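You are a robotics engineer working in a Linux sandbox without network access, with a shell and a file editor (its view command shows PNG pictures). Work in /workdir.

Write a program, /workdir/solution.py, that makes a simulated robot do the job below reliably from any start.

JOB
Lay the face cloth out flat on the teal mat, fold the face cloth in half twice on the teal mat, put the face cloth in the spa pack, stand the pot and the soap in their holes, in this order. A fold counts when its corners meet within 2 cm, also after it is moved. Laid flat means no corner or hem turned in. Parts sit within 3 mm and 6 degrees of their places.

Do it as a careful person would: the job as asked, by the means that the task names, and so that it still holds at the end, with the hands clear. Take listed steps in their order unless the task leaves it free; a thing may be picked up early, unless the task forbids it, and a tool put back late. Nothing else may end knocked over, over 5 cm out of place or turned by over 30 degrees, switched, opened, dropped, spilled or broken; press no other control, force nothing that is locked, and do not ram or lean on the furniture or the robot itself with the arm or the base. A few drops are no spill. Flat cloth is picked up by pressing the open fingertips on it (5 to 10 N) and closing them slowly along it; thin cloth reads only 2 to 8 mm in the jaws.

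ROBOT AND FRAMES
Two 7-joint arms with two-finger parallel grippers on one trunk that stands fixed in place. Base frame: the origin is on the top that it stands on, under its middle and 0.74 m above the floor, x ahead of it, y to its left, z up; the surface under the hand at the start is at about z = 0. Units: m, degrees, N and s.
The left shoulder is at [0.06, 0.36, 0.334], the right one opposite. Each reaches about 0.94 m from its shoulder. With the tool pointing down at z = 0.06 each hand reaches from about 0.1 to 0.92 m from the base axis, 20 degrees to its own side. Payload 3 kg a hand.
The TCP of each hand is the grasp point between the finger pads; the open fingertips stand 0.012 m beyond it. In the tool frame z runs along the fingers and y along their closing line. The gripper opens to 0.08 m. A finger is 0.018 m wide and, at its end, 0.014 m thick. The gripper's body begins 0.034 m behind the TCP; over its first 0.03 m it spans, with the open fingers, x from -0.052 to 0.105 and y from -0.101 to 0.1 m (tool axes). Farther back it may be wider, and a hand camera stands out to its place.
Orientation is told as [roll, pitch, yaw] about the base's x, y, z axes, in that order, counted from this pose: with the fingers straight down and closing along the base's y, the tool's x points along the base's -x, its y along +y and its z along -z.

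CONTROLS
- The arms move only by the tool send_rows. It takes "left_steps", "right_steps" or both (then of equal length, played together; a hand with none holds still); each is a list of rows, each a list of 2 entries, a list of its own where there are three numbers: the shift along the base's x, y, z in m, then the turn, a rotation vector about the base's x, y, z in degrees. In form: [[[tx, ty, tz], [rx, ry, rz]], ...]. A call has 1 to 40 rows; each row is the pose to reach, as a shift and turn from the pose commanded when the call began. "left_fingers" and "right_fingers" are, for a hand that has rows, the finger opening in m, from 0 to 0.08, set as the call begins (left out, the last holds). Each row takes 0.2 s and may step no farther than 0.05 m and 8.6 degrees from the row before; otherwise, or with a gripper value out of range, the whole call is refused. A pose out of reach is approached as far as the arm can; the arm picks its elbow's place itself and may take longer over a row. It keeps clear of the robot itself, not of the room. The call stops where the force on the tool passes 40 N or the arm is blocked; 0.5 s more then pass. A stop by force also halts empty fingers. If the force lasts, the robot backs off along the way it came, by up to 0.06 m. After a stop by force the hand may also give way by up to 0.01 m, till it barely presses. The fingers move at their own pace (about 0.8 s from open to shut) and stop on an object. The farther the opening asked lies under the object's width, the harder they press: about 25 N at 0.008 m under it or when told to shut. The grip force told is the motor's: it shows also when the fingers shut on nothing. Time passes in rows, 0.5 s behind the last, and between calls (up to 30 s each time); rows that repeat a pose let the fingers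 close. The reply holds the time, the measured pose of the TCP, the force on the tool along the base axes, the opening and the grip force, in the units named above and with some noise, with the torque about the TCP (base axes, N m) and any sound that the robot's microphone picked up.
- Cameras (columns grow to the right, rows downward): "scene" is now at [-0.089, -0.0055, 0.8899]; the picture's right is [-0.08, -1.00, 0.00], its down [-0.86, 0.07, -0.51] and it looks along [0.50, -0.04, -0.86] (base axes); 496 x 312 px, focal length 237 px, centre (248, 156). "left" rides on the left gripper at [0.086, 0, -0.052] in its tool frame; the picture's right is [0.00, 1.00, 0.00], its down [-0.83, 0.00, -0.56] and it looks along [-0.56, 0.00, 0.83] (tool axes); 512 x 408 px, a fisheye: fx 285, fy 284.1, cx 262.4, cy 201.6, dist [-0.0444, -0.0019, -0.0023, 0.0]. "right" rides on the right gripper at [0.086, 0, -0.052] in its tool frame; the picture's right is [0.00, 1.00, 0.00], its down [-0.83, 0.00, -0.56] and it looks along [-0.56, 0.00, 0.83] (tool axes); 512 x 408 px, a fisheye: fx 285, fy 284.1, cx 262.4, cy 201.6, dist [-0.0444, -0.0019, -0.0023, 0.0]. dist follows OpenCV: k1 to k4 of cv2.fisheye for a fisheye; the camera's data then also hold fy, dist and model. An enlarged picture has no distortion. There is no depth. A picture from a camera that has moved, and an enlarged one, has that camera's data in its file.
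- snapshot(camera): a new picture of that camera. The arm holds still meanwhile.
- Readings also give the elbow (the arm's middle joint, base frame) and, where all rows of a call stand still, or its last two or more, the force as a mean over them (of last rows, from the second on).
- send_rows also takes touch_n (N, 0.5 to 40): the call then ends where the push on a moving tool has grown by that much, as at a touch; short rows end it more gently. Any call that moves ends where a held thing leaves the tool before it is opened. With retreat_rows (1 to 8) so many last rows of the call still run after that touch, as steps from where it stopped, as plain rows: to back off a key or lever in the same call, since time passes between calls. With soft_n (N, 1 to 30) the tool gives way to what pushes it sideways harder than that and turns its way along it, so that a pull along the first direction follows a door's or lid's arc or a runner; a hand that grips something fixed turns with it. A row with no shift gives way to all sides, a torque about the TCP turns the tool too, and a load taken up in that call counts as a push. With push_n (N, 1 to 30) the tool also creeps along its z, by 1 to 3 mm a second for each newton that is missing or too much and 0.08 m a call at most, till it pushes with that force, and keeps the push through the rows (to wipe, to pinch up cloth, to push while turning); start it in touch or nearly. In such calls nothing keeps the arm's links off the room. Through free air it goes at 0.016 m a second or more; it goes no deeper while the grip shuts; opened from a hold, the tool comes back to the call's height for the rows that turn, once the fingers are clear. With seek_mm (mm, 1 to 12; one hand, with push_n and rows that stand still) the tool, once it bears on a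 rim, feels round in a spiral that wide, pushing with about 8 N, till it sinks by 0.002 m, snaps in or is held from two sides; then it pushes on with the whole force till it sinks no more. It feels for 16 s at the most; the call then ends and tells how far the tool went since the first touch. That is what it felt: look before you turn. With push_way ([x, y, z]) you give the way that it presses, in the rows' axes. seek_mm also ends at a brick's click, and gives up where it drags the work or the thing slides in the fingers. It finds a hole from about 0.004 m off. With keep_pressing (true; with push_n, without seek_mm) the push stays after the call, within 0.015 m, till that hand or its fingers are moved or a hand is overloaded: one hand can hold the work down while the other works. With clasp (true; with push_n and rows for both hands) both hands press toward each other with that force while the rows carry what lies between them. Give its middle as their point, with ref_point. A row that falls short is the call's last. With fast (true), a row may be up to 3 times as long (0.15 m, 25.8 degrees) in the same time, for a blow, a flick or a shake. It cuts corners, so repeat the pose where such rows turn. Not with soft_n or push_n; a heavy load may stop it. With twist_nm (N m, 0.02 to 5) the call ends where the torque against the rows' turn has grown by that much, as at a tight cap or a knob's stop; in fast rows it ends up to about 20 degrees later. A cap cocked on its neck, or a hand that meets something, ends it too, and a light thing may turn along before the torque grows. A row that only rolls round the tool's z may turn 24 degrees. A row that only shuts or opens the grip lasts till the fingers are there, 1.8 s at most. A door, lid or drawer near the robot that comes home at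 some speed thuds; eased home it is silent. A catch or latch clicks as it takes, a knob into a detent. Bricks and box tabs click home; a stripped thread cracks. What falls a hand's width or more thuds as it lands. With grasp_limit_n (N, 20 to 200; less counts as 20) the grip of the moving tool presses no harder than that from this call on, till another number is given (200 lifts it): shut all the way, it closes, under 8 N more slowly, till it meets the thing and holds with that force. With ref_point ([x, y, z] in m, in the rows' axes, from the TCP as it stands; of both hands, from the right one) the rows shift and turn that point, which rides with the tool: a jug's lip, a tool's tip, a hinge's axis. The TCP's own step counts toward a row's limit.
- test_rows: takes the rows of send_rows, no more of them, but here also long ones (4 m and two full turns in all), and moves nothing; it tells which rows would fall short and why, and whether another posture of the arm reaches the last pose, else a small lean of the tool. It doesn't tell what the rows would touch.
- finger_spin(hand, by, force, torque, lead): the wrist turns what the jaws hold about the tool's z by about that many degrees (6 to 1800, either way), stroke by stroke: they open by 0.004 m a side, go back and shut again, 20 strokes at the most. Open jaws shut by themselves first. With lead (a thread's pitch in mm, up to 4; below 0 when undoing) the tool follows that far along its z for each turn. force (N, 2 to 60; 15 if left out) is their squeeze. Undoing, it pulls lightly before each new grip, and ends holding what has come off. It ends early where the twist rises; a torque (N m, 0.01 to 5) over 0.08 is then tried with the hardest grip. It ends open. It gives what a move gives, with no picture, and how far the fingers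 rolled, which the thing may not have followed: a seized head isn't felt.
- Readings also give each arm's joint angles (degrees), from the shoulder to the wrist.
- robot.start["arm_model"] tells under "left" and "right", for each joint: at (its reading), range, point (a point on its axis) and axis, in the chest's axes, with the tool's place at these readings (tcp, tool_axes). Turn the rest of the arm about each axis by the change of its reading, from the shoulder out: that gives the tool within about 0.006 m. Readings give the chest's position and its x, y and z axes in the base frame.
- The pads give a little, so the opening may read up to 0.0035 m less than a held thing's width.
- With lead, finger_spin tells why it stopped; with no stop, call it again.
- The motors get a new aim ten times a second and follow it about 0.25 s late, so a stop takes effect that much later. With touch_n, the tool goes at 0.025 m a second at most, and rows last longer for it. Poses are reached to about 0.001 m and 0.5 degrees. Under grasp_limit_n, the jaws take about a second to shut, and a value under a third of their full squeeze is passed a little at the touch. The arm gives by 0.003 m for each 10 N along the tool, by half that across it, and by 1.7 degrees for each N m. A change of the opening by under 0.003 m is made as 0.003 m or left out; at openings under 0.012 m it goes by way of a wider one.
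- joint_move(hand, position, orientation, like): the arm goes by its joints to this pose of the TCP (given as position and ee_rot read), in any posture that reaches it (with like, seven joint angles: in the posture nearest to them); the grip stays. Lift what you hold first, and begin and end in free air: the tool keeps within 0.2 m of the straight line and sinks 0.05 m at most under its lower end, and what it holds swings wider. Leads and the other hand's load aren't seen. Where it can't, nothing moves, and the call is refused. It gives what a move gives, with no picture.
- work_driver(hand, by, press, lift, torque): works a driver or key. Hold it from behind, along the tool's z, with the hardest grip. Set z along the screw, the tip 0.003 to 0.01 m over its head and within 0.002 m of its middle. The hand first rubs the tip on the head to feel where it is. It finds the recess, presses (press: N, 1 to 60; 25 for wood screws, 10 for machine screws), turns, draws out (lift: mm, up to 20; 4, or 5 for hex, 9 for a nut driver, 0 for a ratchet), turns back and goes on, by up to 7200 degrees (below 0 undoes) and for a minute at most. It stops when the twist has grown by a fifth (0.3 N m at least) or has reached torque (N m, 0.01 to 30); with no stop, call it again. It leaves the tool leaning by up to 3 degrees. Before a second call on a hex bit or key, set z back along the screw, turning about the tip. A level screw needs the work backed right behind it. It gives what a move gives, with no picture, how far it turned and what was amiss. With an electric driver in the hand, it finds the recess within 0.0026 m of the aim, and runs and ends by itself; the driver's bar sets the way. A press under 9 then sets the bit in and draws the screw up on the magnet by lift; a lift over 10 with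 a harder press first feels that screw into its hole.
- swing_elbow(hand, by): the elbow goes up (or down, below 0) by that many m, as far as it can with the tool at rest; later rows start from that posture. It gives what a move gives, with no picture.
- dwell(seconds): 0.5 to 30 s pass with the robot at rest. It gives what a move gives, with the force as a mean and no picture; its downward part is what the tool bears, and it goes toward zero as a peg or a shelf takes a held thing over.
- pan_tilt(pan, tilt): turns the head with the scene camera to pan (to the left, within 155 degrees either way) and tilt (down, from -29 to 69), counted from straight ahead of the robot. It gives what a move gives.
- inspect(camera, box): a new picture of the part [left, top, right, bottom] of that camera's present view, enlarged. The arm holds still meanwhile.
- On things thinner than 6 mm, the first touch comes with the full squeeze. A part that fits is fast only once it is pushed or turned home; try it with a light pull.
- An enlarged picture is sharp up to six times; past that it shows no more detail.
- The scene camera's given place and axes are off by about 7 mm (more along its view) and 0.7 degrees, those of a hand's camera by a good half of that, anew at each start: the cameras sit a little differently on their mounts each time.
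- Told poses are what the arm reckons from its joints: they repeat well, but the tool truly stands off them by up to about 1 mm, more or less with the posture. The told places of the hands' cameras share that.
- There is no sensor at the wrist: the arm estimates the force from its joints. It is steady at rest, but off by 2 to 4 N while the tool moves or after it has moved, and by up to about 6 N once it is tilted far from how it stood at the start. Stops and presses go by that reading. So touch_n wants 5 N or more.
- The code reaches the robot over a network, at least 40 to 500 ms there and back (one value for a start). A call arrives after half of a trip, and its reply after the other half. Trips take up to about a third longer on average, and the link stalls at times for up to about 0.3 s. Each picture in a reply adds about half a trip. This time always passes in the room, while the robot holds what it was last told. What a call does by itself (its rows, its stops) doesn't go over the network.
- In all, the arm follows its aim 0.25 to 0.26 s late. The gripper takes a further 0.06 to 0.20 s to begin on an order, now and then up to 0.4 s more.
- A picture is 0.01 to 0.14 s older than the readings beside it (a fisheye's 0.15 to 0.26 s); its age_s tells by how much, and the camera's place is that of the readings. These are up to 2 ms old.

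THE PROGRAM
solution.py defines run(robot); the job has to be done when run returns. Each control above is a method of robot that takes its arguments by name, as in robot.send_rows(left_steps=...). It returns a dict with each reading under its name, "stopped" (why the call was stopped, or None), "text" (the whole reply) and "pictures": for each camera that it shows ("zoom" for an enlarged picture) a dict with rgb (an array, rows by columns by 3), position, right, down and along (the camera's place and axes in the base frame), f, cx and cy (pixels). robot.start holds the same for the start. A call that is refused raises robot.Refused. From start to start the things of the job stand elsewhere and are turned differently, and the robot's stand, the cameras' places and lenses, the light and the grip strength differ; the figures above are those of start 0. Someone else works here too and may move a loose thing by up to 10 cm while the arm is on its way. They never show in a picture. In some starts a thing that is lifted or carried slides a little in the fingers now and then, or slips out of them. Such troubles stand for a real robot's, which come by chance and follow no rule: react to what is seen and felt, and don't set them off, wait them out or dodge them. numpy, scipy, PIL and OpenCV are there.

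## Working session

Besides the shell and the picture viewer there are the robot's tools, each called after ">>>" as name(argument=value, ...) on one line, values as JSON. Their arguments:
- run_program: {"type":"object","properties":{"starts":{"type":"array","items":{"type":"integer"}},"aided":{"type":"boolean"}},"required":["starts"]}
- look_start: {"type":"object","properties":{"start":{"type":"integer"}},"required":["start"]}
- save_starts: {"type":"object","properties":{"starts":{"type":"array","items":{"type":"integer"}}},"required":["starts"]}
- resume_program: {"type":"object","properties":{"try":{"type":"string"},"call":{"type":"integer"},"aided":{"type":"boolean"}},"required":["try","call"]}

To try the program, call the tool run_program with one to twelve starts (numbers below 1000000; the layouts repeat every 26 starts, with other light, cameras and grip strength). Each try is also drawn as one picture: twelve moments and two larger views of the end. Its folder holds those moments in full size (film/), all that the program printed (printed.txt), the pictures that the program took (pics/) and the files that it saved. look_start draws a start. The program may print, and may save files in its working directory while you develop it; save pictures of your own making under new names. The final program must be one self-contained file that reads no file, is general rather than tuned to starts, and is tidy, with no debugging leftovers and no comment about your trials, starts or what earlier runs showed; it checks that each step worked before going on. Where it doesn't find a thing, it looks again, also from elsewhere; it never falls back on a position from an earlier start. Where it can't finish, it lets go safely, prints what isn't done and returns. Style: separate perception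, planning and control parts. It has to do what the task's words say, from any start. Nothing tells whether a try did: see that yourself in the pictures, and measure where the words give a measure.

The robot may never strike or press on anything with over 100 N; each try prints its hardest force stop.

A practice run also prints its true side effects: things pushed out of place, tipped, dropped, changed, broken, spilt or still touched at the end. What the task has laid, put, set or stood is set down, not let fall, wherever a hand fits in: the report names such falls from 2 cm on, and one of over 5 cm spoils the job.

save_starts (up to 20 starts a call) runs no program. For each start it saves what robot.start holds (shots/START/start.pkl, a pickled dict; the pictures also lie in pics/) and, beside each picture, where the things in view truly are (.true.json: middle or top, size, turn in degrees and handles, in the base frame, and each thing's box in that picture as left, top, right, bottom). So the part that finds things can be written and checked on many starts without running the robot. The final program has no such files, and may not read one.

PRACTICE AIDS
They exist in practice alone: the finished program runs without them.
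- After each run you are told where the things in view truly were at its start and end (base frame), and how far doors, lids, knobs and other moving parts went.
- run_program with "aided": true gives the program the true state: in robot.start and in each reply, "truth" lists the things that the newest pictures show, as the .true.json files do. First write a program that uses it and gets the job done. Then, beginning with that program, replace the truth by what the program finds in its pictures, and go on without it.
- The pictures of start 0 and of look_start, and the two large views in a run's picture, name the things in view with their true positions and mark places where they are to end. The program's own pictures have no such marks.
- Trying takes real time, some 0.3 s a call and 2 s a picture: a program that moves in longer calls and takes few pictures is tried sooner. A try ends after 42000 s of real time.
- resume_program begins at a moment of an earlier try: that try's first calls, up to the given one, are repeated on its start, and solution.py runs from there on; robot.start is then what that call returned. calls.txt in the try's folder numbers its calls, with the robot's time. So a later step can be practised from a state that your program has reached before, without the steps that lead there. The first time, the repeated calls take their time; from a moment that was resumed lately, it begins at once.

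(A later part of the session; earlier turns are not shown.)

>>> run_program(starts=[234,235,236,237,264,239,240,241,242,243,270,245], aided=true)

```text
start 234: the program ran to its end; ended at 407 s after 266 calls; force stops 0; side effects: none; picture: runs/047_start234/film.png
truly, at the start (base frame, m): face cloth middle [0.298, -0.378, 0.018], its own corners [[0.174, -0.421, 0.016], [0.349, -0.494, 0.007], [0.415, -0.358, 0.007], [0.242, -0.256, 0.011]], 40% lying open; teal mat top [0.5, -0.11, 0.0], turned 90.0 degrees; spa pack top [0.576, 0.206, 0.004], turned 85.0 degrees; spa pack middle [0.579, 0.244, 0.018], turned 85.0 degrees; night cream pot middle [0.403, 0.186, 0.016], turned 102.0 degrees; boxed soap middle [0.375, 0.302, 0.014], turned 14.0 degrees
truly, at the end (base frame, m): face cloth middle [0.298, -0.378, 0.018], its own corners [[0.174, -0.421, 0.016], [0.349, -0.494, 0.007], [0.415, -0.358, 0.007], [0.242, -0.256, 0.011]], 40% lying open; teal mat top [0.5, -0.11, 0.0], turned 90.0 degrees; spa pack top [0.576, 0.207, 0.004], turned 85.0 degrees; spa pack middle [0.58, 0.245, 0.018], turned 85.0 degrees; night cream pot middle [0.641, 0.344, 0.024], turned -20.0 degrees; boxed soap middle [0.554, 0.351, 0.022], turned -95.0 degrees; face cloth tray middle [0.3, -0.377, 0.02], turned 67.0 degrees

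start 235: the program ran to its end; ended at 416 s after 301 calls; force stops 0; side effects: none; picture: runs/047_start235/film.png
truly, at the start (base frame, m): face cloth middle [0.292, -0.282, 0.018], its own corners [[0.208, -0.384, 0.016], [0.396, -0.355, 0.007], [0.381, -0.204, 0.007], [0.181, -0.207, 0.011]], 40% lying open; teal mat top [0.5, -0.01, 0.0], turned 90.0 degrees; spa pack top [0.567, 0.307, 0.004], turned 90.0 degrees; spa pack middle [0.567, 0.345, 0.018], turned 90.0 degrees; night cream pot middle [0.375, 0.287, 0.016], turned 88.0 degrees; boxed soap middle [0.387, 0.362, 0.014], turned 117.0 degrees
truly, at the end (base frame, m): face cloth middle [0.292, -0.282, 0.018], its own corners [[0.208, -0.384, 0.016], [0.396, -0.355, 0.007], [0.381, -0.204, 0.007], [0.181, -0.207, 0.011]], 40% lying open; teal mat top [0.5, -0.01, 0.0], turned 90.0 degrees; spa pack top [0.567, 0.31, 0.004], turned 90.0 degrees; spa pack middle [0.567, 0.348, 0.018], turned 90.0 degrees; night cream pot middle [0.62, 0.451, 0.024], turned -38.0 degrees; boxed soap middle [0.533, 0.451, 0.022], turned -91.0 degrees; face cloth tray middle [0.292, -0.28, 0.02], turned 99.0 degrees

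start 236: the program ran to its end; ended at 401 s after 274 calls; force stops 0; side effects: none; picture: runs/047_start236/film.png
truly, at the start (base frame, m): face cloth middle [0.415, -0.277, 0.018], its own corners [[0.288, -0.312, 0.016], [0.457, -0.396, 0.007], [0.533, -0.265, 0.007], [0.367, -0.152, 0.011]], 40% lying open; teal mat top [0.5, -0.06, 0.0], turned 90.0 degrees; spa pack top [0.544, 0.489, 0.004], turned -81.0 degrees; spa pack middle [0.551, 0.452, 0.018], turned -81.0 degrees; night cream pot middle [0.418, 0.243, 0.016], turned 101.0 degrees; boxed soap middle [0.347, 0.32, 0.014], turned -52.0 degrees; face cloth tray middle [0.416, -0.276, 0.02], turned 64.0 degrees
truly, at the end (base frame, m): face cloth middle [0.415, -0.277, 0.018], its own corners [[0.288, -0.312, 0.016], [0.457, -0.396, 0.007], [0.533, -0.265, 0.007], [0.367, -0.152, 0.011]], 40% lying open; teal mat top [0.5, -0.06, 0.0], turned 90.0 degrees; spa pack top [0.545, 0.492, 0.004], turned -81.0 degrees; spa pack middle [0.552, 0.455, 0.018], turned -81.0 degrees; night cream pot middle [0.517, 0.344, 0.024], turned 9.0 degrees; boxed soap middle [0.603, 0.359, 0.022], turned -80.0 degrees; face cloth tray middle [0.416, -0.276, 0.02], turned 64.0 degrees

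start 237: the program ran to its end; ended at 328 s after 244 calls; force stops 0; side effects: none; picture: runs/047_start237/film.png
truly, at the start (base frame, m): face cloth middle [0.413, -0.247, 0.018], its own corners [[0.392, -0.378, 0.016], [0.54, -0.259, 0.007], [0.452, -0.136, 0.007], [0.28, -0.239, 0.011]], 40% lying open; teal mat top [0.5, -0.01, 0.0], turned 90.0 degrees; spa pack top [0.577, 0.306, 0.004], turned 87.0 degrees; spa pack middle [0.579, 0.344, 0.018], turned 87.0 degrees; night cream pot middle [0.401, 0.279, 0.016], turned 80.0 degrees; boxed soap middle [0.369, 0.351, 0.014], turned 114.0 degrees; face cloth tray middle [0.413, -0.246, 0.02], turned 129.0 degrees
truly, at the end (base frame, m): face cloth middle [0.413, -0.247, 0.018], its own corners [[0.392, -0.378, 0.016], [0.54, -0.259, 0.007], [0.452, -0.136, 0.007], [0.28, -0.239, 0.011]], 40% lying open; teal mat top [0.5, -0.01, 0.0], turned 90.0 degrees; spa pack top [0.577, 0.306, 0.004], turned 87.0 degrees; spa pack middle [0.579, 0.344, 0.018], turned 87.0 degrees; night cream pot middle [0.636, 0.445, 0.024], turned 163.0 degrees; boxed soap middle [0.549, 0.449, 0.022], turned 87.0 degrees; face cloth tray middle [0.413, -0.246, 0.02], turned 129.0 degrees

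start 264: the program ran to its end; ended at 319 s after 252 calls; force stops 0; side effects: none; picture: runs/047_start264/film.png
truly, at the start (base frame, m): face cloth middle [0.322, -0.268, 0.018], its own corners [[0.191, -0.284, 0.016], [0.346, -0.393, 0.007], [0.441, -0.274, 0.007], [0.294, -0.137, 0.011]], 40% lying open; teal mat top [0.5, -0.01, 0.0], turned 90.0 degrees; spa pack top [0.575, 0.305, 0.004], turned 89.0 degrees; spa pack middle [0.576, 0.343, 0.018], turned 89.0 degrees; night cream pot middle [0.41, 0.259, 0.016], turned 104.0 degrees; boxed soap middle [0.379, 0.374, 0.014], turned -87.0 degrees; face cloth tray middle [0.324, -0.268, 0.02], turned 55.0 degrees
truly, at the end (base frame, m): face cloth middle [0.322, -0.268, 0.018], its own corners [[0.191, -0.284, 0.016], [0.346, -0.393, 0.007], [0.441, -0.274, 0.007], [0.294, -0.137, 0.011]], 40% lying open; teal mat top [0.5, -0.01, 0.0], turned 90.0 degrees; spa pack top [0.575, 0.306, 0.004], turned 89.0 degrees; spa pack middle [0.576, 0.344, 0.018], turned 89.0 degrees; night cream pot middle [0.631, 0.445, 0.024], turned 160.0 degrees; boxed soap middle [0.543, 0.447, 0.022], turned -92.0 degrees; face cloth tray middle [0.324, -0.268, 0.02], turned 55.0 degrees

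start 239: the program ran to its end; ended at 444 s after 267 calls; force stops 0; side effects: none; picture: runs/047_start239/film.png
truly, at the start (base frame, m): face cloth middle [0.379, -0.3, 0.018], its own corners [[0.293, -0.4, 0.016], [0.481, -0.376, 0.007], [0.471, -0.225, 0.007], [0.27, -0.223, 0.011]], 39% lying open; teal mat top [0.5, -0.01, 0.0], turned 90.0 degrees; spa pack top [0.577, 0.413, 0.004], turned -99.0 degrees; spa pack middle [0.571, 0.375, 0.018], turned -99.0 degrees; night cream pot middle [0.387, 0.277, 0.016], turned 86.0 degrees; boxed soap middle [0.338, 0.359, 0.014], turned -166.0 degrees; face cloth tray middle [0.38, -0.299, 0.02], turned 97.0 degrees
truly, at the end (base frame, m): face cloth middle [0.379, -0.3, 0.018], its own corners [[0.293, -0.4, 0.016], [0.481, -0.376, 0.007], [0.471, -0.225, 0.007], [0.27, -0.223, 0.011]], 39% lying open; teal mat top [0.5, -0.01, 0.0], turned 90.0 degrees; spa pack top [0.577, 0.411, 0.004], turned -99.0 degrees; spa pack middle [0.571, 0.374, 0.018], turned -99.0 degrees; night cream pot middle [0.503, 0.28, 0.024], turned 157.0 degrees; boxed soap middle [0.589, 0.267, 0.022], turned 81.0 degrees; face cloth tray middle [0.38, -0.299, 0.02], turned 97.0 degrees

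start 240: the program ran to its end; ended at 350 s after 221 calls; force stops 0; side effects: none; picture: runs/047_start240/film.png
truly, at the start (base frame, m): face cloth middle [0.281, -0.318, 0.018], its own corners [[0.19, -0.414, 0.016], [0.379, -0.398, 0.007], [0.375, -0.247, 0.007], [0.175, -0.237, 0.011]], 40% lying open; teal mat top [0.5, -0.01, 0.0], turned 90.0 degrees; spa pack top [0.559, 0.308, 0.004], turned 80.0 degrees; spa pack middle [0.565, 0.345, 0.018], turned 80.0 degrees; night cream pot middle [0.371, 0.248, 0.016], turned 94.0 degrees; boxed soap middle [0.33, 0.356, 0.014], turned 54.0 degrees
truly, at the end (base frame, m): face cloth middle [0.281, -0.318, 0.018], its own corners [[0.19, -0.414, 0.016], [0.379, -0.398, 0.007], [0.375, -0.247, 0.007], [0.175, -0.237, 0.011]], 40% lying open; teal mat top [0.5, -0.01, 0.0], turned 90.0 degrees; spa pack top [0.56, 0.309, 0.004], turned 80.0 degrees; spa pack middle [0.566, 0.346, 0.018], turned 80.0 degrees; night cream pot middle [0.635, 0.44, 0.024], turned 63.0 degrees; boxed soap middle [0.549, 0.455, 0.022], turned 80.0 degrees; face cloth tray middle [0.281, -0.317, 0.02], turned 95.0 degrees

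start 241: the program ran to its end; ended at 456 s after 301 calls; force stops 0; side effects: none; picture: runs/047_start241/film.png
truly, at the start (base frame, m): face cloth middle [0.47, -0.232, 0.018], its own corners [[0.422, -0.355, 0.016], [0.591, -0.27, 0.007], [0.53, -0.131, 0.007], [0.341, -0.196, 0.011]], 40% lying open; teal mat top [0.5, -0.01, 0.0], turned 90.0 degrees; spa pack top [0.579, 0.299, 0.004], turned 91.0 degrees; spa pack middle [0.578, 0.337, 0.018], turned 91.0 degrees; night cream pot middle [0.414, 0.274, 0.016], turned 92.0 degrees; boxed soap middle [0.361, 0.355, 0.014], turned 111.0 degrees; face cloth tray middle [0.47, -0.231, 0.02], turned 117.0 degrees
truly, at the end (base frame, m): face cloth middle [0.47, -0.232, 0.018], its own corners [[0.422, -0.355, 0.016], [0.591, -0.27, 0.007], [0.53, -0.131, 0.007], [0.341, -0.196, 0.011]], 40% lying open; teal mat top [0.5, -0.01, 0.0], turned 90.0 degrees; spa pack top [0.574, 0.384, 0.004], turned 87.0 degrees; spa pack middle [0.576, 0.422, 0.018], turned 87.0 degrees; night cream pot middle [0.632, 0.524, 0.024], turned -41.0 degrees; boxed soap middle [0.547, 0.525, 0.027], turned 87.0 degrees; face cloth tray middle [0.47, -0.231, 0.02], turned 117.0 degrees

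start 242: the program ran to its end; ended at 405 s after 274 calls; force stops 0; side effects: none; picture: runs/047_start242/film.png
truly, at the start (base frame, m): face cloth middle [0.409, -0.317, 0.018], its own corners [[0.302, -0.393, 0.016], [0.49, -0.415, 0.007], [0.516, -0.266, 0.007], [0.322, -0.216, 0.011]], 40% lying open; teal mat top [0.5, -0.01, 0.0], turned 90.0 degrees; spa pack top [0.564, 0.307, 0.004], turned 88.0 degrees; spa pack middle [0.565, 0.345, 0.018], turned 88.0 degrees; night cream pot middle [0.408, 0.263, 0.016], turned 96.0 degrees; boxed soap middle [0.386, 0.364, 0.014], turned -144.0 degrees; face cloth tray middle [0.41, -0.316, 0.02], turned 83.0 degrees
truly, at the end (base frame, m): face cloth middle [0.409, -0.317, 0.018], its own corners [[0.302, -0.393, 0.016], [0.49, -0.415, 0.007], [0.516, -0.266, 0.007], [0.322, -0.216, 0.011]], 40% lying open; teal mat top [0.5, -0.01, 0.0], turned 90.0 degrees; spa pack top [0.564, 0.307, 0.004], turned 88.0 degrees; spa pack middle [0.566, 0.345, 0.018], turned 88.0 degrees; night cream pot middle [0.622, 0.446, 0.024], turned -171.0 degrees; boxed soap middle [0.535, 0.449, 0.022], turned 88.0 degrees; face cloth tray middle [0.41, -0.316, 0.02], turned 83.0 degrees

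start 243: the program ran to its end; ended at 532 s after 298 calls; force stops 1, the hardest at 40 N; side effects: none; picture: runs/047_start243/film.png
truly, at the start (base frame, m): face cloth middle [0.339, -0.248, 0.018], its own corners [[0.259, -0.352, 0.016], [0.445, -0.317, 0.007], [0.426, -0.167, 0.007], [0.226, -0.177, 0.011]], 40% lying open; teal mat top [0.5, -0.01, 0.0], turned 90.0 degrees; spa pack top [0.577, 0.302, 0.004], turned 93.0 degrees; spa pack middle [0.575, 0.34, 0.018], turned 93.0 degrees; night cream pot middle [0.405, 0.259, 0.016], turned 93.0 degrees; boxed soap middle [0.331, 0.392, 0.014], turned -48.0 degrees; face cloth tray middle [0.34, -0.246, 0.02], turned 101.0 degrees
truly, at the end (base frame, m): face cloth middle [0.339, -0.248, 0.018], its own corners [[0.259, -0.352, 0.016], [0.445, -0.317, 0.007], [0.426, -0.167, 0.007], [0.226, -0.177, 0.011]], 40% lying open; teal mat top [0.5, -0.01, 0.0], turned 90.0 degrees; spa pack top [0.578, 0.302, 0.004], turned 93.0 degrees; spa pack middle [0.576, 0.34, 0.018], turned 93.0 degrees; night cream pot middle [0.623, 0.447, 0.024], turned -70.0 degrees; boxed soap middle [0.535, 0.441, 0.022], turned 94.0 degrees; face cloth tray middle [0.34, -0.246, 0.02], turned 101.0 degrees

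start 270: the program ran to its end; ended at 721 s after 405 calls; force stops 1, the hardest at 40 N; side effects: spa tray was pushed out of place; picture: runs/047_start270/film.png
truly, at the start (base frame, m): face cloth middle [0.335, -0.284, 0.018], its own corners [[0.204, -0.298, 0.016], [0.357, -0.409, 0.007], [0.453, -0.292, 0.007], [0.309, -0.153, 0.011]], 40% lying open; teal mat top [0.5, -0.01, 0.0], turned 90.0 degrees; spa pack top [0.56, 0.305, 0.004], turned 86.0 degrees; spa pack middle [0.562, 0.343, 0.018], turned 86.0 degrees; night cream pot middle [0.395, 0.258, 0.016], turned 79.0 degrees; boxed soap middle [0.355, 0.358, 0.014], turned -21.0 degrees; face cloth tray middle [0.337, -0.284, 0.02], turned 54.0 degrees
truly, at the end (base frame, m):

start 245: the program ran to its end; ended at 360 s after 281 calls; force stops 0; side effects: none; picture: runs/047_start245/film.png
truly, at the start (base frame, m): face cloth middle [0.45, -0.256, 0.018], its own corners [[0.361, -0.354, 0.016], [0.55, -0.335, 0.007], [0.544, -0.184, 0.007], [0.343, -0.176, 0.011]], 40% lying open; teal mat top [0.5, -0.01, 0.0], turned 90.0 degrees; spa pack top [0.575, 0.421, 0.004], turned -86.0 degrees; spa pack middle [0.578, 0.383, 0.018], turned -86.0 degrees; night cream pot middle [0.41, 0.286, 0.016], turned 100.0 degrees; boxed soap middle [0.384, 0.374, 0.014], turned 131.0 degrees; face cloth tray middle [0.451, -0.255, 0.02], turned 96.0 degrees
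truly, at the end (base frame, m): face cloth middle [0.45, -0.256, 0.018], its own corners [[0.361, -0.354, 0.016], [0.55, -0.335, 0.007], [0.544, -0.184, 0.007], [0.343, -0.176, 0.011]], 40% lying open; teal mat top [0.5, -0.01, 0.0], turned 90.0 degrees; spa pack top [0.575, 0.422, 0.004], turned -86.0 degrees; spa pack middle [0.578, 0.384, 0.018], turned -86.0 degrees; night cream pot middle [0.534, 0.277, 0.024], turned -114.0 degrees; boxed soap middle [0.62, 0.283, 0.022], turned 94.0 degrees; face cloth tray middle [0.451, -0.255, 0.02], turned 96.0 degrees
```

```bash
cd /workdir; for n in 234 235 236 237 264 239 240 242 245; do echo "== $n"; grep -E "RES|righting|grasped|SETBACK|ERROR|DEVERR|left at" runs/047_start$n/log.txt | cut -c1-150 | sed 's/^ *[0-9]* *//' ; done
```

```text
== 234
13.2 SETBACK the pot does not sit in its hole
56.3 grasped [404, 187, 28] w33.6
62.8 left at [642, 371, 73] [-95.  -0.   0.] w33.6
65.6 RES dropped pot (0.131, -0.0516)
65.6 SETBACK dropped
69.3 SETBACK the pot does not sit in its hole
83.4 RES lie pot [639, 340, 34] tilt 47 lean -100 TRUE ([639, 339, 31], 45, [0.004, 0.057])
83.4 righting left [639, 340, 38] yaw 80 open 45.0 wanted 47 pitch 45
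95.6 grasped [639, 340, 38] w33.4
109.7 left at [420, -29, 21] [-35.  44.   0.] w33.4
112.3 SETBACK the pot does not sit in its hole
126.7 RES lie pot [416, -25, 20] tilt 2 lean 162 TRUE ([415, -26, 16], 0, [0.0, 0.032])
163.2 grasped [416, -26, 27] w33.6
176.1 left at [640, 343, 35] [-95.  -0.  -0.] w33.4
187.1 RES seated pot True TRUE [640, 343] -19.0 tilt 0 foot 0.008 [ 0.6 -0.5]
187.1 RES done pot
187.1 SETBACK the soap does not sit in its hole
214.6 grasped [375, 302, 28] w32.7
220.0 left at [543, 349, 73] [-5.  0. -0.] w32.7
222.8 RES dropped soap (0.1033, 0.046)
222.8 SETBACK dropped
226.2 SETBACK the soap does not sit in its hole
240.7 RES lie soap [544, 352, 33] tilt 10 lean 0 TRUE ([546, 349, 29], 10, [0.008, 0.05])
255.0 RES seated soap False TRUE [546, 349] 85.0 tilt 10 foot 0.008 [-1.6  6. ]
255.0 righting left [544, 352, 37] yaw 176 open 43.5 wanted 10 pitch 10
266.0 grasped [544, 352, 37] w33.1
276.7 left at [420, -29, 22] [-35.  10.  -0.] w33.1
279.5 SETBACK the soap does not sit in its hole
295.7 RES lie soap [417, -27, 17] tilt 5 lean -118 TRUE ([418, -28, 14], 0, [0.0, 0.027])
320.5 SETBACK the soap has moved
324.9 SETBACK the soap does not sit in its hole
351.8 RES lie soap [409, -97, 17] tilt 6 lean -93 TRUE ([408, -98, 14], 0, [0.0, 0.027])
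381.9 grasped [408, -96, 28] w32.7
393.6 left at [553, 351, 36] [-5. -0.  0.] w32.7
404.4 RES seated soap True TRUE [554, 351] -95.0 tilt 0 foot 0.008 [ 0.1 -1.9]
404.4 RES done soap
== 235
12.2 SETBACK the pot does not sit in its hole
52.1 grasped [375, 287, 28] w33.7
58.2 left at [619, 482, 74] [-90.   0.   0.] w33.5
60.8 RES dropped pot (0.136, -0.0516)
60.8 SETBACK dropped
64.7 SETBACK the pot does not sit in its hole
78.1 RES lie pot [617, 452, 34] tilt 132 lean -94 TRUE ([619, 451, 31], 132, [0.005, 0.058])
78.1 righting left [617, 452, 38] yaw 86 open 45.0 wanted 132 pitch 46
88.9 grasped [617, 452, 37] w33.2
102.2 left at [419, 71, 24] [-35.  46.  -0.] w33.2
104.7 SETBACK the pot does not sit in its hole
119.4 RES lie pot [414, 77, 19] tilt 92 lean 146 TRUE ([414, 76, 17], 89, [-0.002, 0.037])
119.4 righting left [414, 77, 23] yaw 326 open 44.8 wanted 92 pitch 50
128.1 grasped [414, 77, 23] w33.4
133.8 left at [419, 70, 26] [-35.  50.   0.] w33.4
136.2 SETBACK the pot does not sit in its hole
148.9 RES lie pot [436, 61, 19] tilt 1 lean 148 TRUE ([436, 61, 16], 0, [0.0, 0.032])
176.5 SETBACK the pot has moved
181.3 SETBACK the pot does not sit in its hole
204.6 RES lie pot [390, -4, 18] tilt 2 lean 146 TRUE ([390, -5, 16], 0, [0.0, 0.032])
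240.4 grasped [390, -6, 27] w33.4
252.8 left at [618, 449, 35] [-89.   0.   0.] w33.4
262.5 RES seated pot True TRUE [618, 449] -37.0 tilt 0 foot 0.008 [ 0.7 -1.4]
262.5 RES done pot
262.5 SETBACK the soap does not sit in its hole
285.8 grasped [386, 362, 28] w32.5
289.7 left at [509, 448, 73] [ 0. -0. -0.] w32.5
292.2 RES dropped soap (0.1033, 0.056)
292.2 SETBACK dropped
295.4 SETBACK the soap does not sit in its hole
309.8 RES lie soap [510, 449, 33] tilt 12 lean 27 TRUE ([512, 448, 30], 12, [0.008, 0.053])
309.8 righting left [510, 449, 37] yaw 180 open 46.4 wanted 11 pitch 11
326.0 grasped [510, 450, 49] w32.5
331.4 SETBACK stopped in row 24 (left hand): the held thing left the tool; the commanded pose is now the measured one
331.4 left at [404, 339, 85] [-39.   0.   0.] w0.0
337.3 SETBACK the soap does not sit in its hole
359.9 RES lie soap [399, 385, 16] tilt 5 lean 20 TRUE ([400, 384, 14], 0, [0.0, 0.027])
382.9 grasped [400, 384, 28] w32.5
404.8 left at [533, 451, 35] [-0.  1.  0.] w32.8
414.4 RES seated soap True TRUE [533, 451] -91.0 tilt 0 foot 0.008 [-0.3 -2. ]
414.4 RES done soap
== 236
14.0 SETBACK the pot does not sit in its hole
53.1 grasped [419, 243, 27] w33.7
57.0 left at [523, 299, 74] [-80.  -0.  -0.] w33.7
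59.7 RES dropped pot (0.147, -0.0516)
59.7 SETBACK dropped
63.3 SETBACK the pot does not sit in its hole
76.3 RES lie pot [528, 274, 18] tilt 89 lean -80 TRUE ([529, 273, 17], 89, [-0.001, 0.036])
76.3 righting left [528, 274, 22] yaw 100 open 44.9 wanted 89 pitch 50
89.9 left at [528, 273, 22] [99. -0. -0.] w0.0
92.5 SETBACK the fingers missed the pot
98.8 SETBACK the pot does not sit in its hole
123.3 RES lie pot [440, 240, 19] tilt 91 lean -149 TRUE ([440, 239, 17], 89, [-0.006, 0.041])
123.3 righting left [440, 240, 23] yaw -59 open 42.6 wanted 0 pitch 0
134.4 grasped [439, 240, 23] w31.9
141.2 left at [420, 18, 23] [-35.   0.  -0.] w31.9
143.7 SETBACK the pot does not sit in its hole
159.2 RES lie pot [427, 15, 18] tilt 92 lean -124 TRUE ([426, 13, 17], 89, [-0.007, 0.042])
159.2 righting left [427, 15, 22] yaw 56 open 44.9 wanted 92 pitch 50
171.2 grasped [427, 14, 22] w33.4
179.5 left at [418, 20, 24] [-35.  50.  -0.] w33.4
181.9 SETBACK the pot does not sit in its hole
196.2 RES lie pot [436, 11, 19] tilt 2 lean 108 TRUE ([436, 10, 16], 0, [0.0, 0.032])
230.1 grasped [436, 10, 27] w33.7
239.7 left at [516, 342, 35] [-80.   0.   0.] w33.7
249.7 RES seated pot True TRUE [516, 342] 9.0 tilt 0 foot 0.008 [-0.1 -0.2]
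249.7 RES done pot
249.7 SETBACK the soap does not sit in its hole
275.0 grasped [346, 321, 28] w32.6
282.4 left at [640, 362, 74] [10. -0. -0.] w32.6
284.9 RES dropped soap (0.1033, 0.076)
284.9 SETBACK dropped
288.8 SETBACK the soap does not sit in its hole
300.4 RES lie soap [637, 363, 38] tilt 22 lean -148 TRUE ([637, 361, 36], 22, [0.008, 0.065])
300.4 righting left [637, 363, 42] yaw 12 open 49.1 wanted 21 pitch 21
314.2 grasped [638, 362, 49] w33.0
323.0 left at [420, 20, 25] [-35.  21.   0.] w32.8
325.6 SETBACK the soap does not sit in its hole
341.0 RES lie soap [414, 23, 14] tilt 6 lean -133 TRUE ([415, 23, 14], 0, [0.0, 0.027])
369.1 grasped [414, 22, 27] w32.6
388.7 left at [602, 359, 35] [10. -2. -0.] w32.8
398.7 RES seated soap True TRUE [603, 359] -80.0 tilt 0 foot 0.008 [-0.5 -0.6]
398.7 RES done soap
== 237
12.6 SETBACK the pot does not sit in its hole
53.8 grasped [400, 279, 27] w33.5
60.7 left at [638, 494, 73] [-93.  -0.   0.] w33.5
63.4 RES dropped pot (0.152, -0.0516)
63.4 SETBACK dropped
68.0 SETBACK the pot does not sit in its hole
81.5 RES lie pot [651, 510, 18] tilt 89 lean 91 TRUE ([652, 509, 17], 89, [-0.006, 0.041])
81.5 righting left [651, 510, 22] yaw 271 open 44.8 wanted 89 pitch 50
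92.8 grasped [651, 510, 22] w33.8
102.7 left at [421, 69, 25] [-34.  50.   1.] w33.8
105.2 SETBACK the pot does not sit in its hole
119.8 RES lie pot [436, 55, 18] tilt 3 lean 116 TRUE ([435, 55, 16], 0, [0.0, 0.032])
152.4 grasped [435, 54, 27] w33.5
164.8 left at [635, 445, 35] [-93.   0.  -0.] w33.5
175.3 RES seated pot True TRUE [636, 445] 163.0 tilt 0 foot 0.008 [ 0.5 -0. ]
175.3 RES done pot
175.3 SETBACK the soap does not sit in its hole
201.6 grasped [369, 352, 27] w32.5
204.9 SETBACK stopped in row 7 (left hand): the held thing left the tool; the commanded pose is now the measured one
204.9 left at [423, 455, 73] [-3. -0. -0.] w0.0
207.9 SETBACK the soap does not sit in its hole
233.0 RES lie soap [399, 410, 14] tilt 7 lean 117 TRUE ([399, 410, 14], 0, [0.0, 0.027])
253.2 SETBACK the soap has moved
256.7 SETBACK the soap does not sit in its hole
281.6 RES lie soap [382, 471, 13] tilt 7 lean 121 TRUE ([383, 470, 14], 0, [0.0, 0.027])
307.7 grasped [382, 471, 28] w32.5
315.9 left at [548, 449, 36] [-3. -0. -0.] w32.5
325.8 RES seated soap True TRUE [549, 449] 87.0 tilt 0 foot 0.008 [-0.  -0.5]
325.8 RES done soap
== 264
11.4 SETBACK the pot does not sit in its hole
50.3 grasped [411, 259, 27] w33.5
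56.2 left at [631, 498, 74] [-92.  -0.  -0.] w33.5
58.5 RES dropped pot (0.156, -0.0516)
58.5 SETBACK dropped
62.1 SETBACK the pot does not sit in its hole
74.2 RES lie pot [624, 522, 18] tilt 90 lean 94 TRUE ([624, 522, 17], 89, [-0.006, 0.04])
74.2 righting left [624, 522, 22] yaw 274 open 45.0 wanted 90 pitch 50
85.7 grasped [624, 522, 21] w33.5
93.7 left at [419, 70, 25] [-34.  48.   0.] w33.5
96.0 SETBACK the pot does not sit in its hole
109.3 RES lie pot [436, 56, 17] tilt 2 lean 109 TRUE ([435, 56, 16], 0, [0.0, 0.032])
137.2 SETBACK the pot has moved
141.5 SETBACK the pot does not sit in its hole
163.5 RES lie pot [390, 0, 18] tilt 12 lean -160 TRUE ([390, -2, 16], 0, [0.0, 0.032])
196.9 grasped [391, 0, 28] w33.8
209.0 left at [630, 446, 35] [-92.   0.  -0.] w33.8
219.4 RES seated pot True TRUE [630, 444] 160.0 tilt 0 foot 0.008 [-1.4 -0.6]
219.4 RES done pot
219.4 SETBACK the soap does not sit in its hole
244.3 grasped [377, 374, 28] w32.5
247.5 SETBACK stopped in row 6 (left hand): the held thing left the tool; the commanded pose is now the measured one
247.5 left at [437, 459, 74] [-2.  0. -0.] w5.3
250.9 SETBACK the soap does not sit in its hole
272.6 RES lie soap [402, 420, 12] tilt 9 lean 29 TRUE ([402, 423, 14], 0, [0.0, 0.027])
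296.1 grasped [401, 424, 28] w32.5
306.4 left at [542, 447, 39] [-2. -0.  0.] w32.5
315.7 RES seated soap True TRUE [543, 447] -92.0 tilt 0 foot 0.008 [-0.9 -1.2]
315.7 RES done soap
== 239
16.4 SETBACK the pot does not sit in its hole
65.4 grasped [387, 278, 28] w33.6
70.3 left at [502, 275, 74] [-99.   0.   0.] w33.4
73.3 RES dropped pot (0.111, -0.0516)
73.3 SETBACK dropped
78.1 SETBACK the pot does not sit in its hole
93.9 RES lie pot [504, 286, 33] tilt 46 lean 74 TRUE ([504, 284, 31], 46, [0.005, 0.057])
93.9 righting left [504, 286, 37] yaw 254 open 44.9 wanted 46 pitch 44
106.9 grasped [503, 286, 36] w33.6
115.9 left at [420, 72, 21] [-35.  43.   0.] w33.6
118.8 SETBACK the pot does not sit in its hole
135.9 RES lie pot [419, 75, 20] tilt 3 lean 152 TRUE ([419, 74, 16], 0, [0.0, 0.032])
170.8 SETBACK the pot has moved
176.0 SETBACK the pot does not sit in its hole
205.4 RES lie pot [332, 114, 20] tilt 1 lean 139 TRUE ([332, 112, 16], 0, [0.0, 0.032])
245.1 grasped [332, 112, 27] w33.4
255.8 left at [503, 282, 35] [-99.  -0.   0.] w33.4
267.6 RES seated pot True TRUE [503, 282] 157.0 tilt 0 foot 0.008 [-1. -0.]
267.6 RES done pot
267.6 SETBACK the soap does not sit in its hole
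302.2 grasped [339, 359, 27] w32.7
310.4 left at [672, 256, 74] [-10.   0.  -0.] w32.7
313.6 RES dropped soap (0.1033, 0.121)
313.6 SETBACK dropped
319.8 SETBACK the soap does not sit in its hole
336.4 RES lie soap [679, 255, 38] tilt 38 lean -9 TRUE ([681, 254, 37], 38, [0.0, 0.073])
336.4 righting left [679, 255, 42] yaw 170 open 43.4 wanted 38 pitch 38
353.3 grasped [679, 255, 43] w33.1
362.9 left at [419, 72, 18] [-34.  38.   0.] w33.1
366.0 SETBACK the soap does not sit in its hole
381.7 RES lie soap [415, 76, 15] tilt 4 lean 64 TRUE ([415, 74, 14], 0, [0.0, 0.027])
412.1 grasped [414, 74, 27] w32.7
429.0 left at [588, 267, 35] [-9.  0. -0.] w32.7
441.1 RES seated soap True TRUE [589, 267] 81.0 tilt 0 foot 0.008 [-0.6 -0.5]
441.1 RES done soap
== 240
15.4 SETBACK the pot does not sit in its hole
61.7 grasped [371, 249, 27] w33.4
68.9 left at [641, 437, 74] [-100.    0.   -0.] w33.4
71.8 RES dropped pot (0.1033, -0.0596)
71.8 SETBACK dropped
75.9 SETBACK the pot does not sit in its hole
91.7 RES lie pot [630, 440, 32] tilt 40 lean 175 TRUE ([630, 439, 30], 39, [0.006, 0.055])
91.7 righting left [630, 440, 36] yaw 355 open 44.9 wanted 40 pitch 40
102.8 grasped [630, 440, 48] w33.5
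114.3 left at [420, 71, 30] [-35.  40.  -0.] w33.4
117.0 SETBACK the pot does not sit in its hole
133.0 RES lie pot [414, 78, 19] tilt 2 lean 173 TRUE ([414, 76, 16], 0, [0.0, 0.032])
170.6 grasped [414, 76, 28] w33.7
184.1 left at [634, 440, 35] [-100.    0.    0.] w33.5
195.1 RES seated pot True TRUE [635, 440] 63.0 tilt 0 foot 0.008 [ 1.3 -0. ]
195.1 RES done pot
195.1 SETBACK the soap does not sit in its hole
225.6 grasped [329, 356, 28] w32.6
230.3 left at [449, 472, 73] [-10.  -0.   0.] w32.6
232.9 RES dropped soap (0.1033, 0.136)
232.9 SETBACK dropped
238.9 SETBACK the soap does not sit in its hole
254.4 RES lie soap [443, 474, 34] tilt 30 lean 162 TRUE ([444, 472, 32], 29, [0.0, 0.065])
254.4 righting left [443, 474, 38] yaw 348 open 46.5 wanted 30 pitch 30
268.0 grasped [443, 474, 39] w33.1
276.1 left at [421, 71, 20] [-35.  30.  -0.] w33.1
279.6 SETBACK the soap does not sit in its hole
294.8 RES lie soap [419, 73, 15] tilt 7 lean -138 TRUE ([419, 72, 14], 0, [0.0, 0.027])
325.0 grasped [418, 71, 27] w32.8
336.2 left at [548, 455, 35] [-10.  -0.   0.] w32.8
347.0 RES seated soap True TRUE [548, 455] 80.0 tilt 0 foot 0.008 [0.9 0.7]
347.0 RES done soap
== 242
13.6 SETBACK the pot does not sit in its hole
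57.5 grasped [408, 264, 27] w33.3
65.2 left at [618, 468, 74] [-92.   0.  -0.] w33.3
67.6 RES dropped pot (0.126, -0.048)
67.6 SETBACK dropped
71.4 SETBACK the pot does not sit in its hole
83.8 RES lie pot [621, 444, 34] tilt 62 lean -81 TRUE ([621, 444, 33], 62, [0.004, 0.061])
83.8 righting left [621, 444, 38] yaw 99 open 44.9 wanted 62 pitch 46
95.3 grasped [621, 444, 38] w33.6
105.8 SETBACK stopped in row 4 (left hand): the held thing left the tool; the commanded pose is now the measured one
105.8 left at [421, 70, 71] [-39.   0.   0.] w19.8
112.2 SETBACK the pot does not sit in its hole
135.3 RES lie pot [387, 91, 19] tilt 92 lean 142 TRUE ([386, 91, 17], 89, [-0.007, 0.041])
135.3 righting left [387, 91, 23] yaw 232 open 43.1 wanted 0 pitch 0
146.7 grasped [387, 91, 23] w32.3
152.8 left at [422, 70, 23] [-35.   0.   0.] w32.0
155.2 SETBACK the pot does not sit in its hole
169.5 RES lie pot [424, 71, 18] tilt 93 lean -124 TRUE ([422, 70, 17], 89, [-0.007, 0.041])
169.5 righting left [424, 71, 22] yaw 56 open 45.0 wanted 93 pitch 50
180.8 grasped [424, 71, 22] w33.3
188.7 left at [422, 70, 24] [-35.  50.  -0.] w33.3
191.2 SETBACK the pot does not sit in its hole
206.6 RES lie pot [440, 62, 19] tilt 1 lean 137 TRUE ([439, 61, 16], 0, [0.0, 0.032])
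239.1 grasped [439, 61, 27] w33.3
251.0 left at [621, 446, 37] [-92.  -0.   0.] w33.6
260.8 RES seated pot True TRUE [621, 445] -171.0 tilt 0 foot 0.008 [-1.4 -0.9]
260.8 RES done pot
260.8 SETBACK the soap does not sit in its hole
286.2 grasped [387, 365, 28] w32.6
290.9 left at [531, 461, 74] [-2.  0.  0.] w32.6
293.5 RES dropped soap (0.115, 0.04)
293.5 SETBACK dropped
296.1 SETBACK the soap does not sit in its hole
309.0 RES lie soap [533, 452, 36] tilt 40 lean -80 TRUE ([534, 451, 35], 34, [0.008, 0.062])
309.0 righting left [533, 452, 40] yaw 170 open 60.6 wanted 16 pitch 16
327.4 grasped [534, 451, 50] w36.2
338.3 left at [422, 70, 34] [-34.  16.   0.] w33.6
340.7 SETBACK the soap does not sit in its hole
355.5 RES lie soap [416, 71, 14] tilt 7 lean -100 TRUE ([416, 71, 14], 0, [0.0, 0.027])
381.9 grasped [416, 71, 28] w32.6
392.3 left at [535, 449, 36] [-2. -0.  0.] w32.6
402.3 RES seated soap True TRUE [535, 449] 88.0 tilt 0 foot 0.008 [-0.4 -1.4]
402.3 RES done soap
== 245
13.3 SETBACK the pot does not sit in its hole
50.6 grasped [411, 287, 28] w33.6
53.6 left at [501, 275, 73] [-86.  -0.   0.] w33.6
55.9 RES dropped pot (0.1033, -0.085)
55.9 SETBACK dropped
59.1 SETBACK the pot does not sit in its hole
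70.8 RES lie pot [529, 277, 34] tilt 145 lean 9 TRUE ([530, 276, 31], 144, [0.006, 0.056])
70.8 righting left [529, 277, 38] yaw 189 open 44.8 wanted 145 pitch 46
84.0 grasped [529, 277, 39] w33.4
93.7 left at [422, 70, 22] [-35.  48.   0.] w33.4
96.2 SETBACK the pot does not sit in its hole
108.7 RES lie pot [416, 74, 18] tilt 91 lean 144 TRUE ([416, 74, 17], 89, [-0.004, 0.038])
108.7 righting left [416, 74, 22] yaw 324 open 45.0 wanted 91 pitch 50
117.5 grasped [416, 74, 22] w33.4
123.7 left at [420, 70, 26] [-35.  50.  -0.] w33.4
126.0 SETBACK the pot does not sit in its hole
139.0 RES lie pot [433, 61, 18] tilt 2 lean 121 TRUE ([432, 62, 16], 0, [0.0, 0.032])
168.8 grasped [433, 62, 28] w33.6
177.4 left at [535, 278, 36] [-86.  -0.   0.] w33.6
186.6 RES seated pot True TRUE [534, 276] -114.0 tilt 0 foot 0.008 [1.4 0.2]
186.6 RES done pot
186.6 SETBACK the soap does not sit in its hole
211.4 grasped [385, 374, 27] w32.7
217.1 left at [690, 288, 74] [ 4.  0. -0.] w32.7
219.5 RES dropped soap (0.1033, 0.106)
219.5 SETBACK dropped
222.6 SETBACK the soap does not sit in its hole
234.2 RES lie soap [668, 288, 41] tilt 27 lean -162 TRUE ([668, 288, 39], 27, [0.008, 0.071])
234.2 righting left [668, 288, 45] yaw 7 open 48.0 wanted 27 pitch 27
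246.6 grasped [668, 288, 46] w33.4
254.8 left at [421, 70, 19] [-35.  27.   0.] w32.9
257.1 SETBACK the soap does not sit in its hole
269.4 RES lie soap [418, 71, 14] tilt 6 lean -128 TRUE ([419, 72, 14], 0, [0.0, 0.027])
290.1 SETBACK the soap has moved
293.4 SETBACK the soap does not sit in its hole
313.0 RES lie soap [496, 13, 15] tilt 3 lean 50 TRUE ([497, 13, 14], 0, [0.0, 0.027])
338.1 grasped [497, 11, 28] w32.7
347.7 left at [621, 283, 35] [4. 0. 0.] w32.7
357.4 RES seated soap True TRUE [620, 283] 94.0 tilt 0 foot 0.008 [ 0.4 -1.1]
357.4 RES done soap
```

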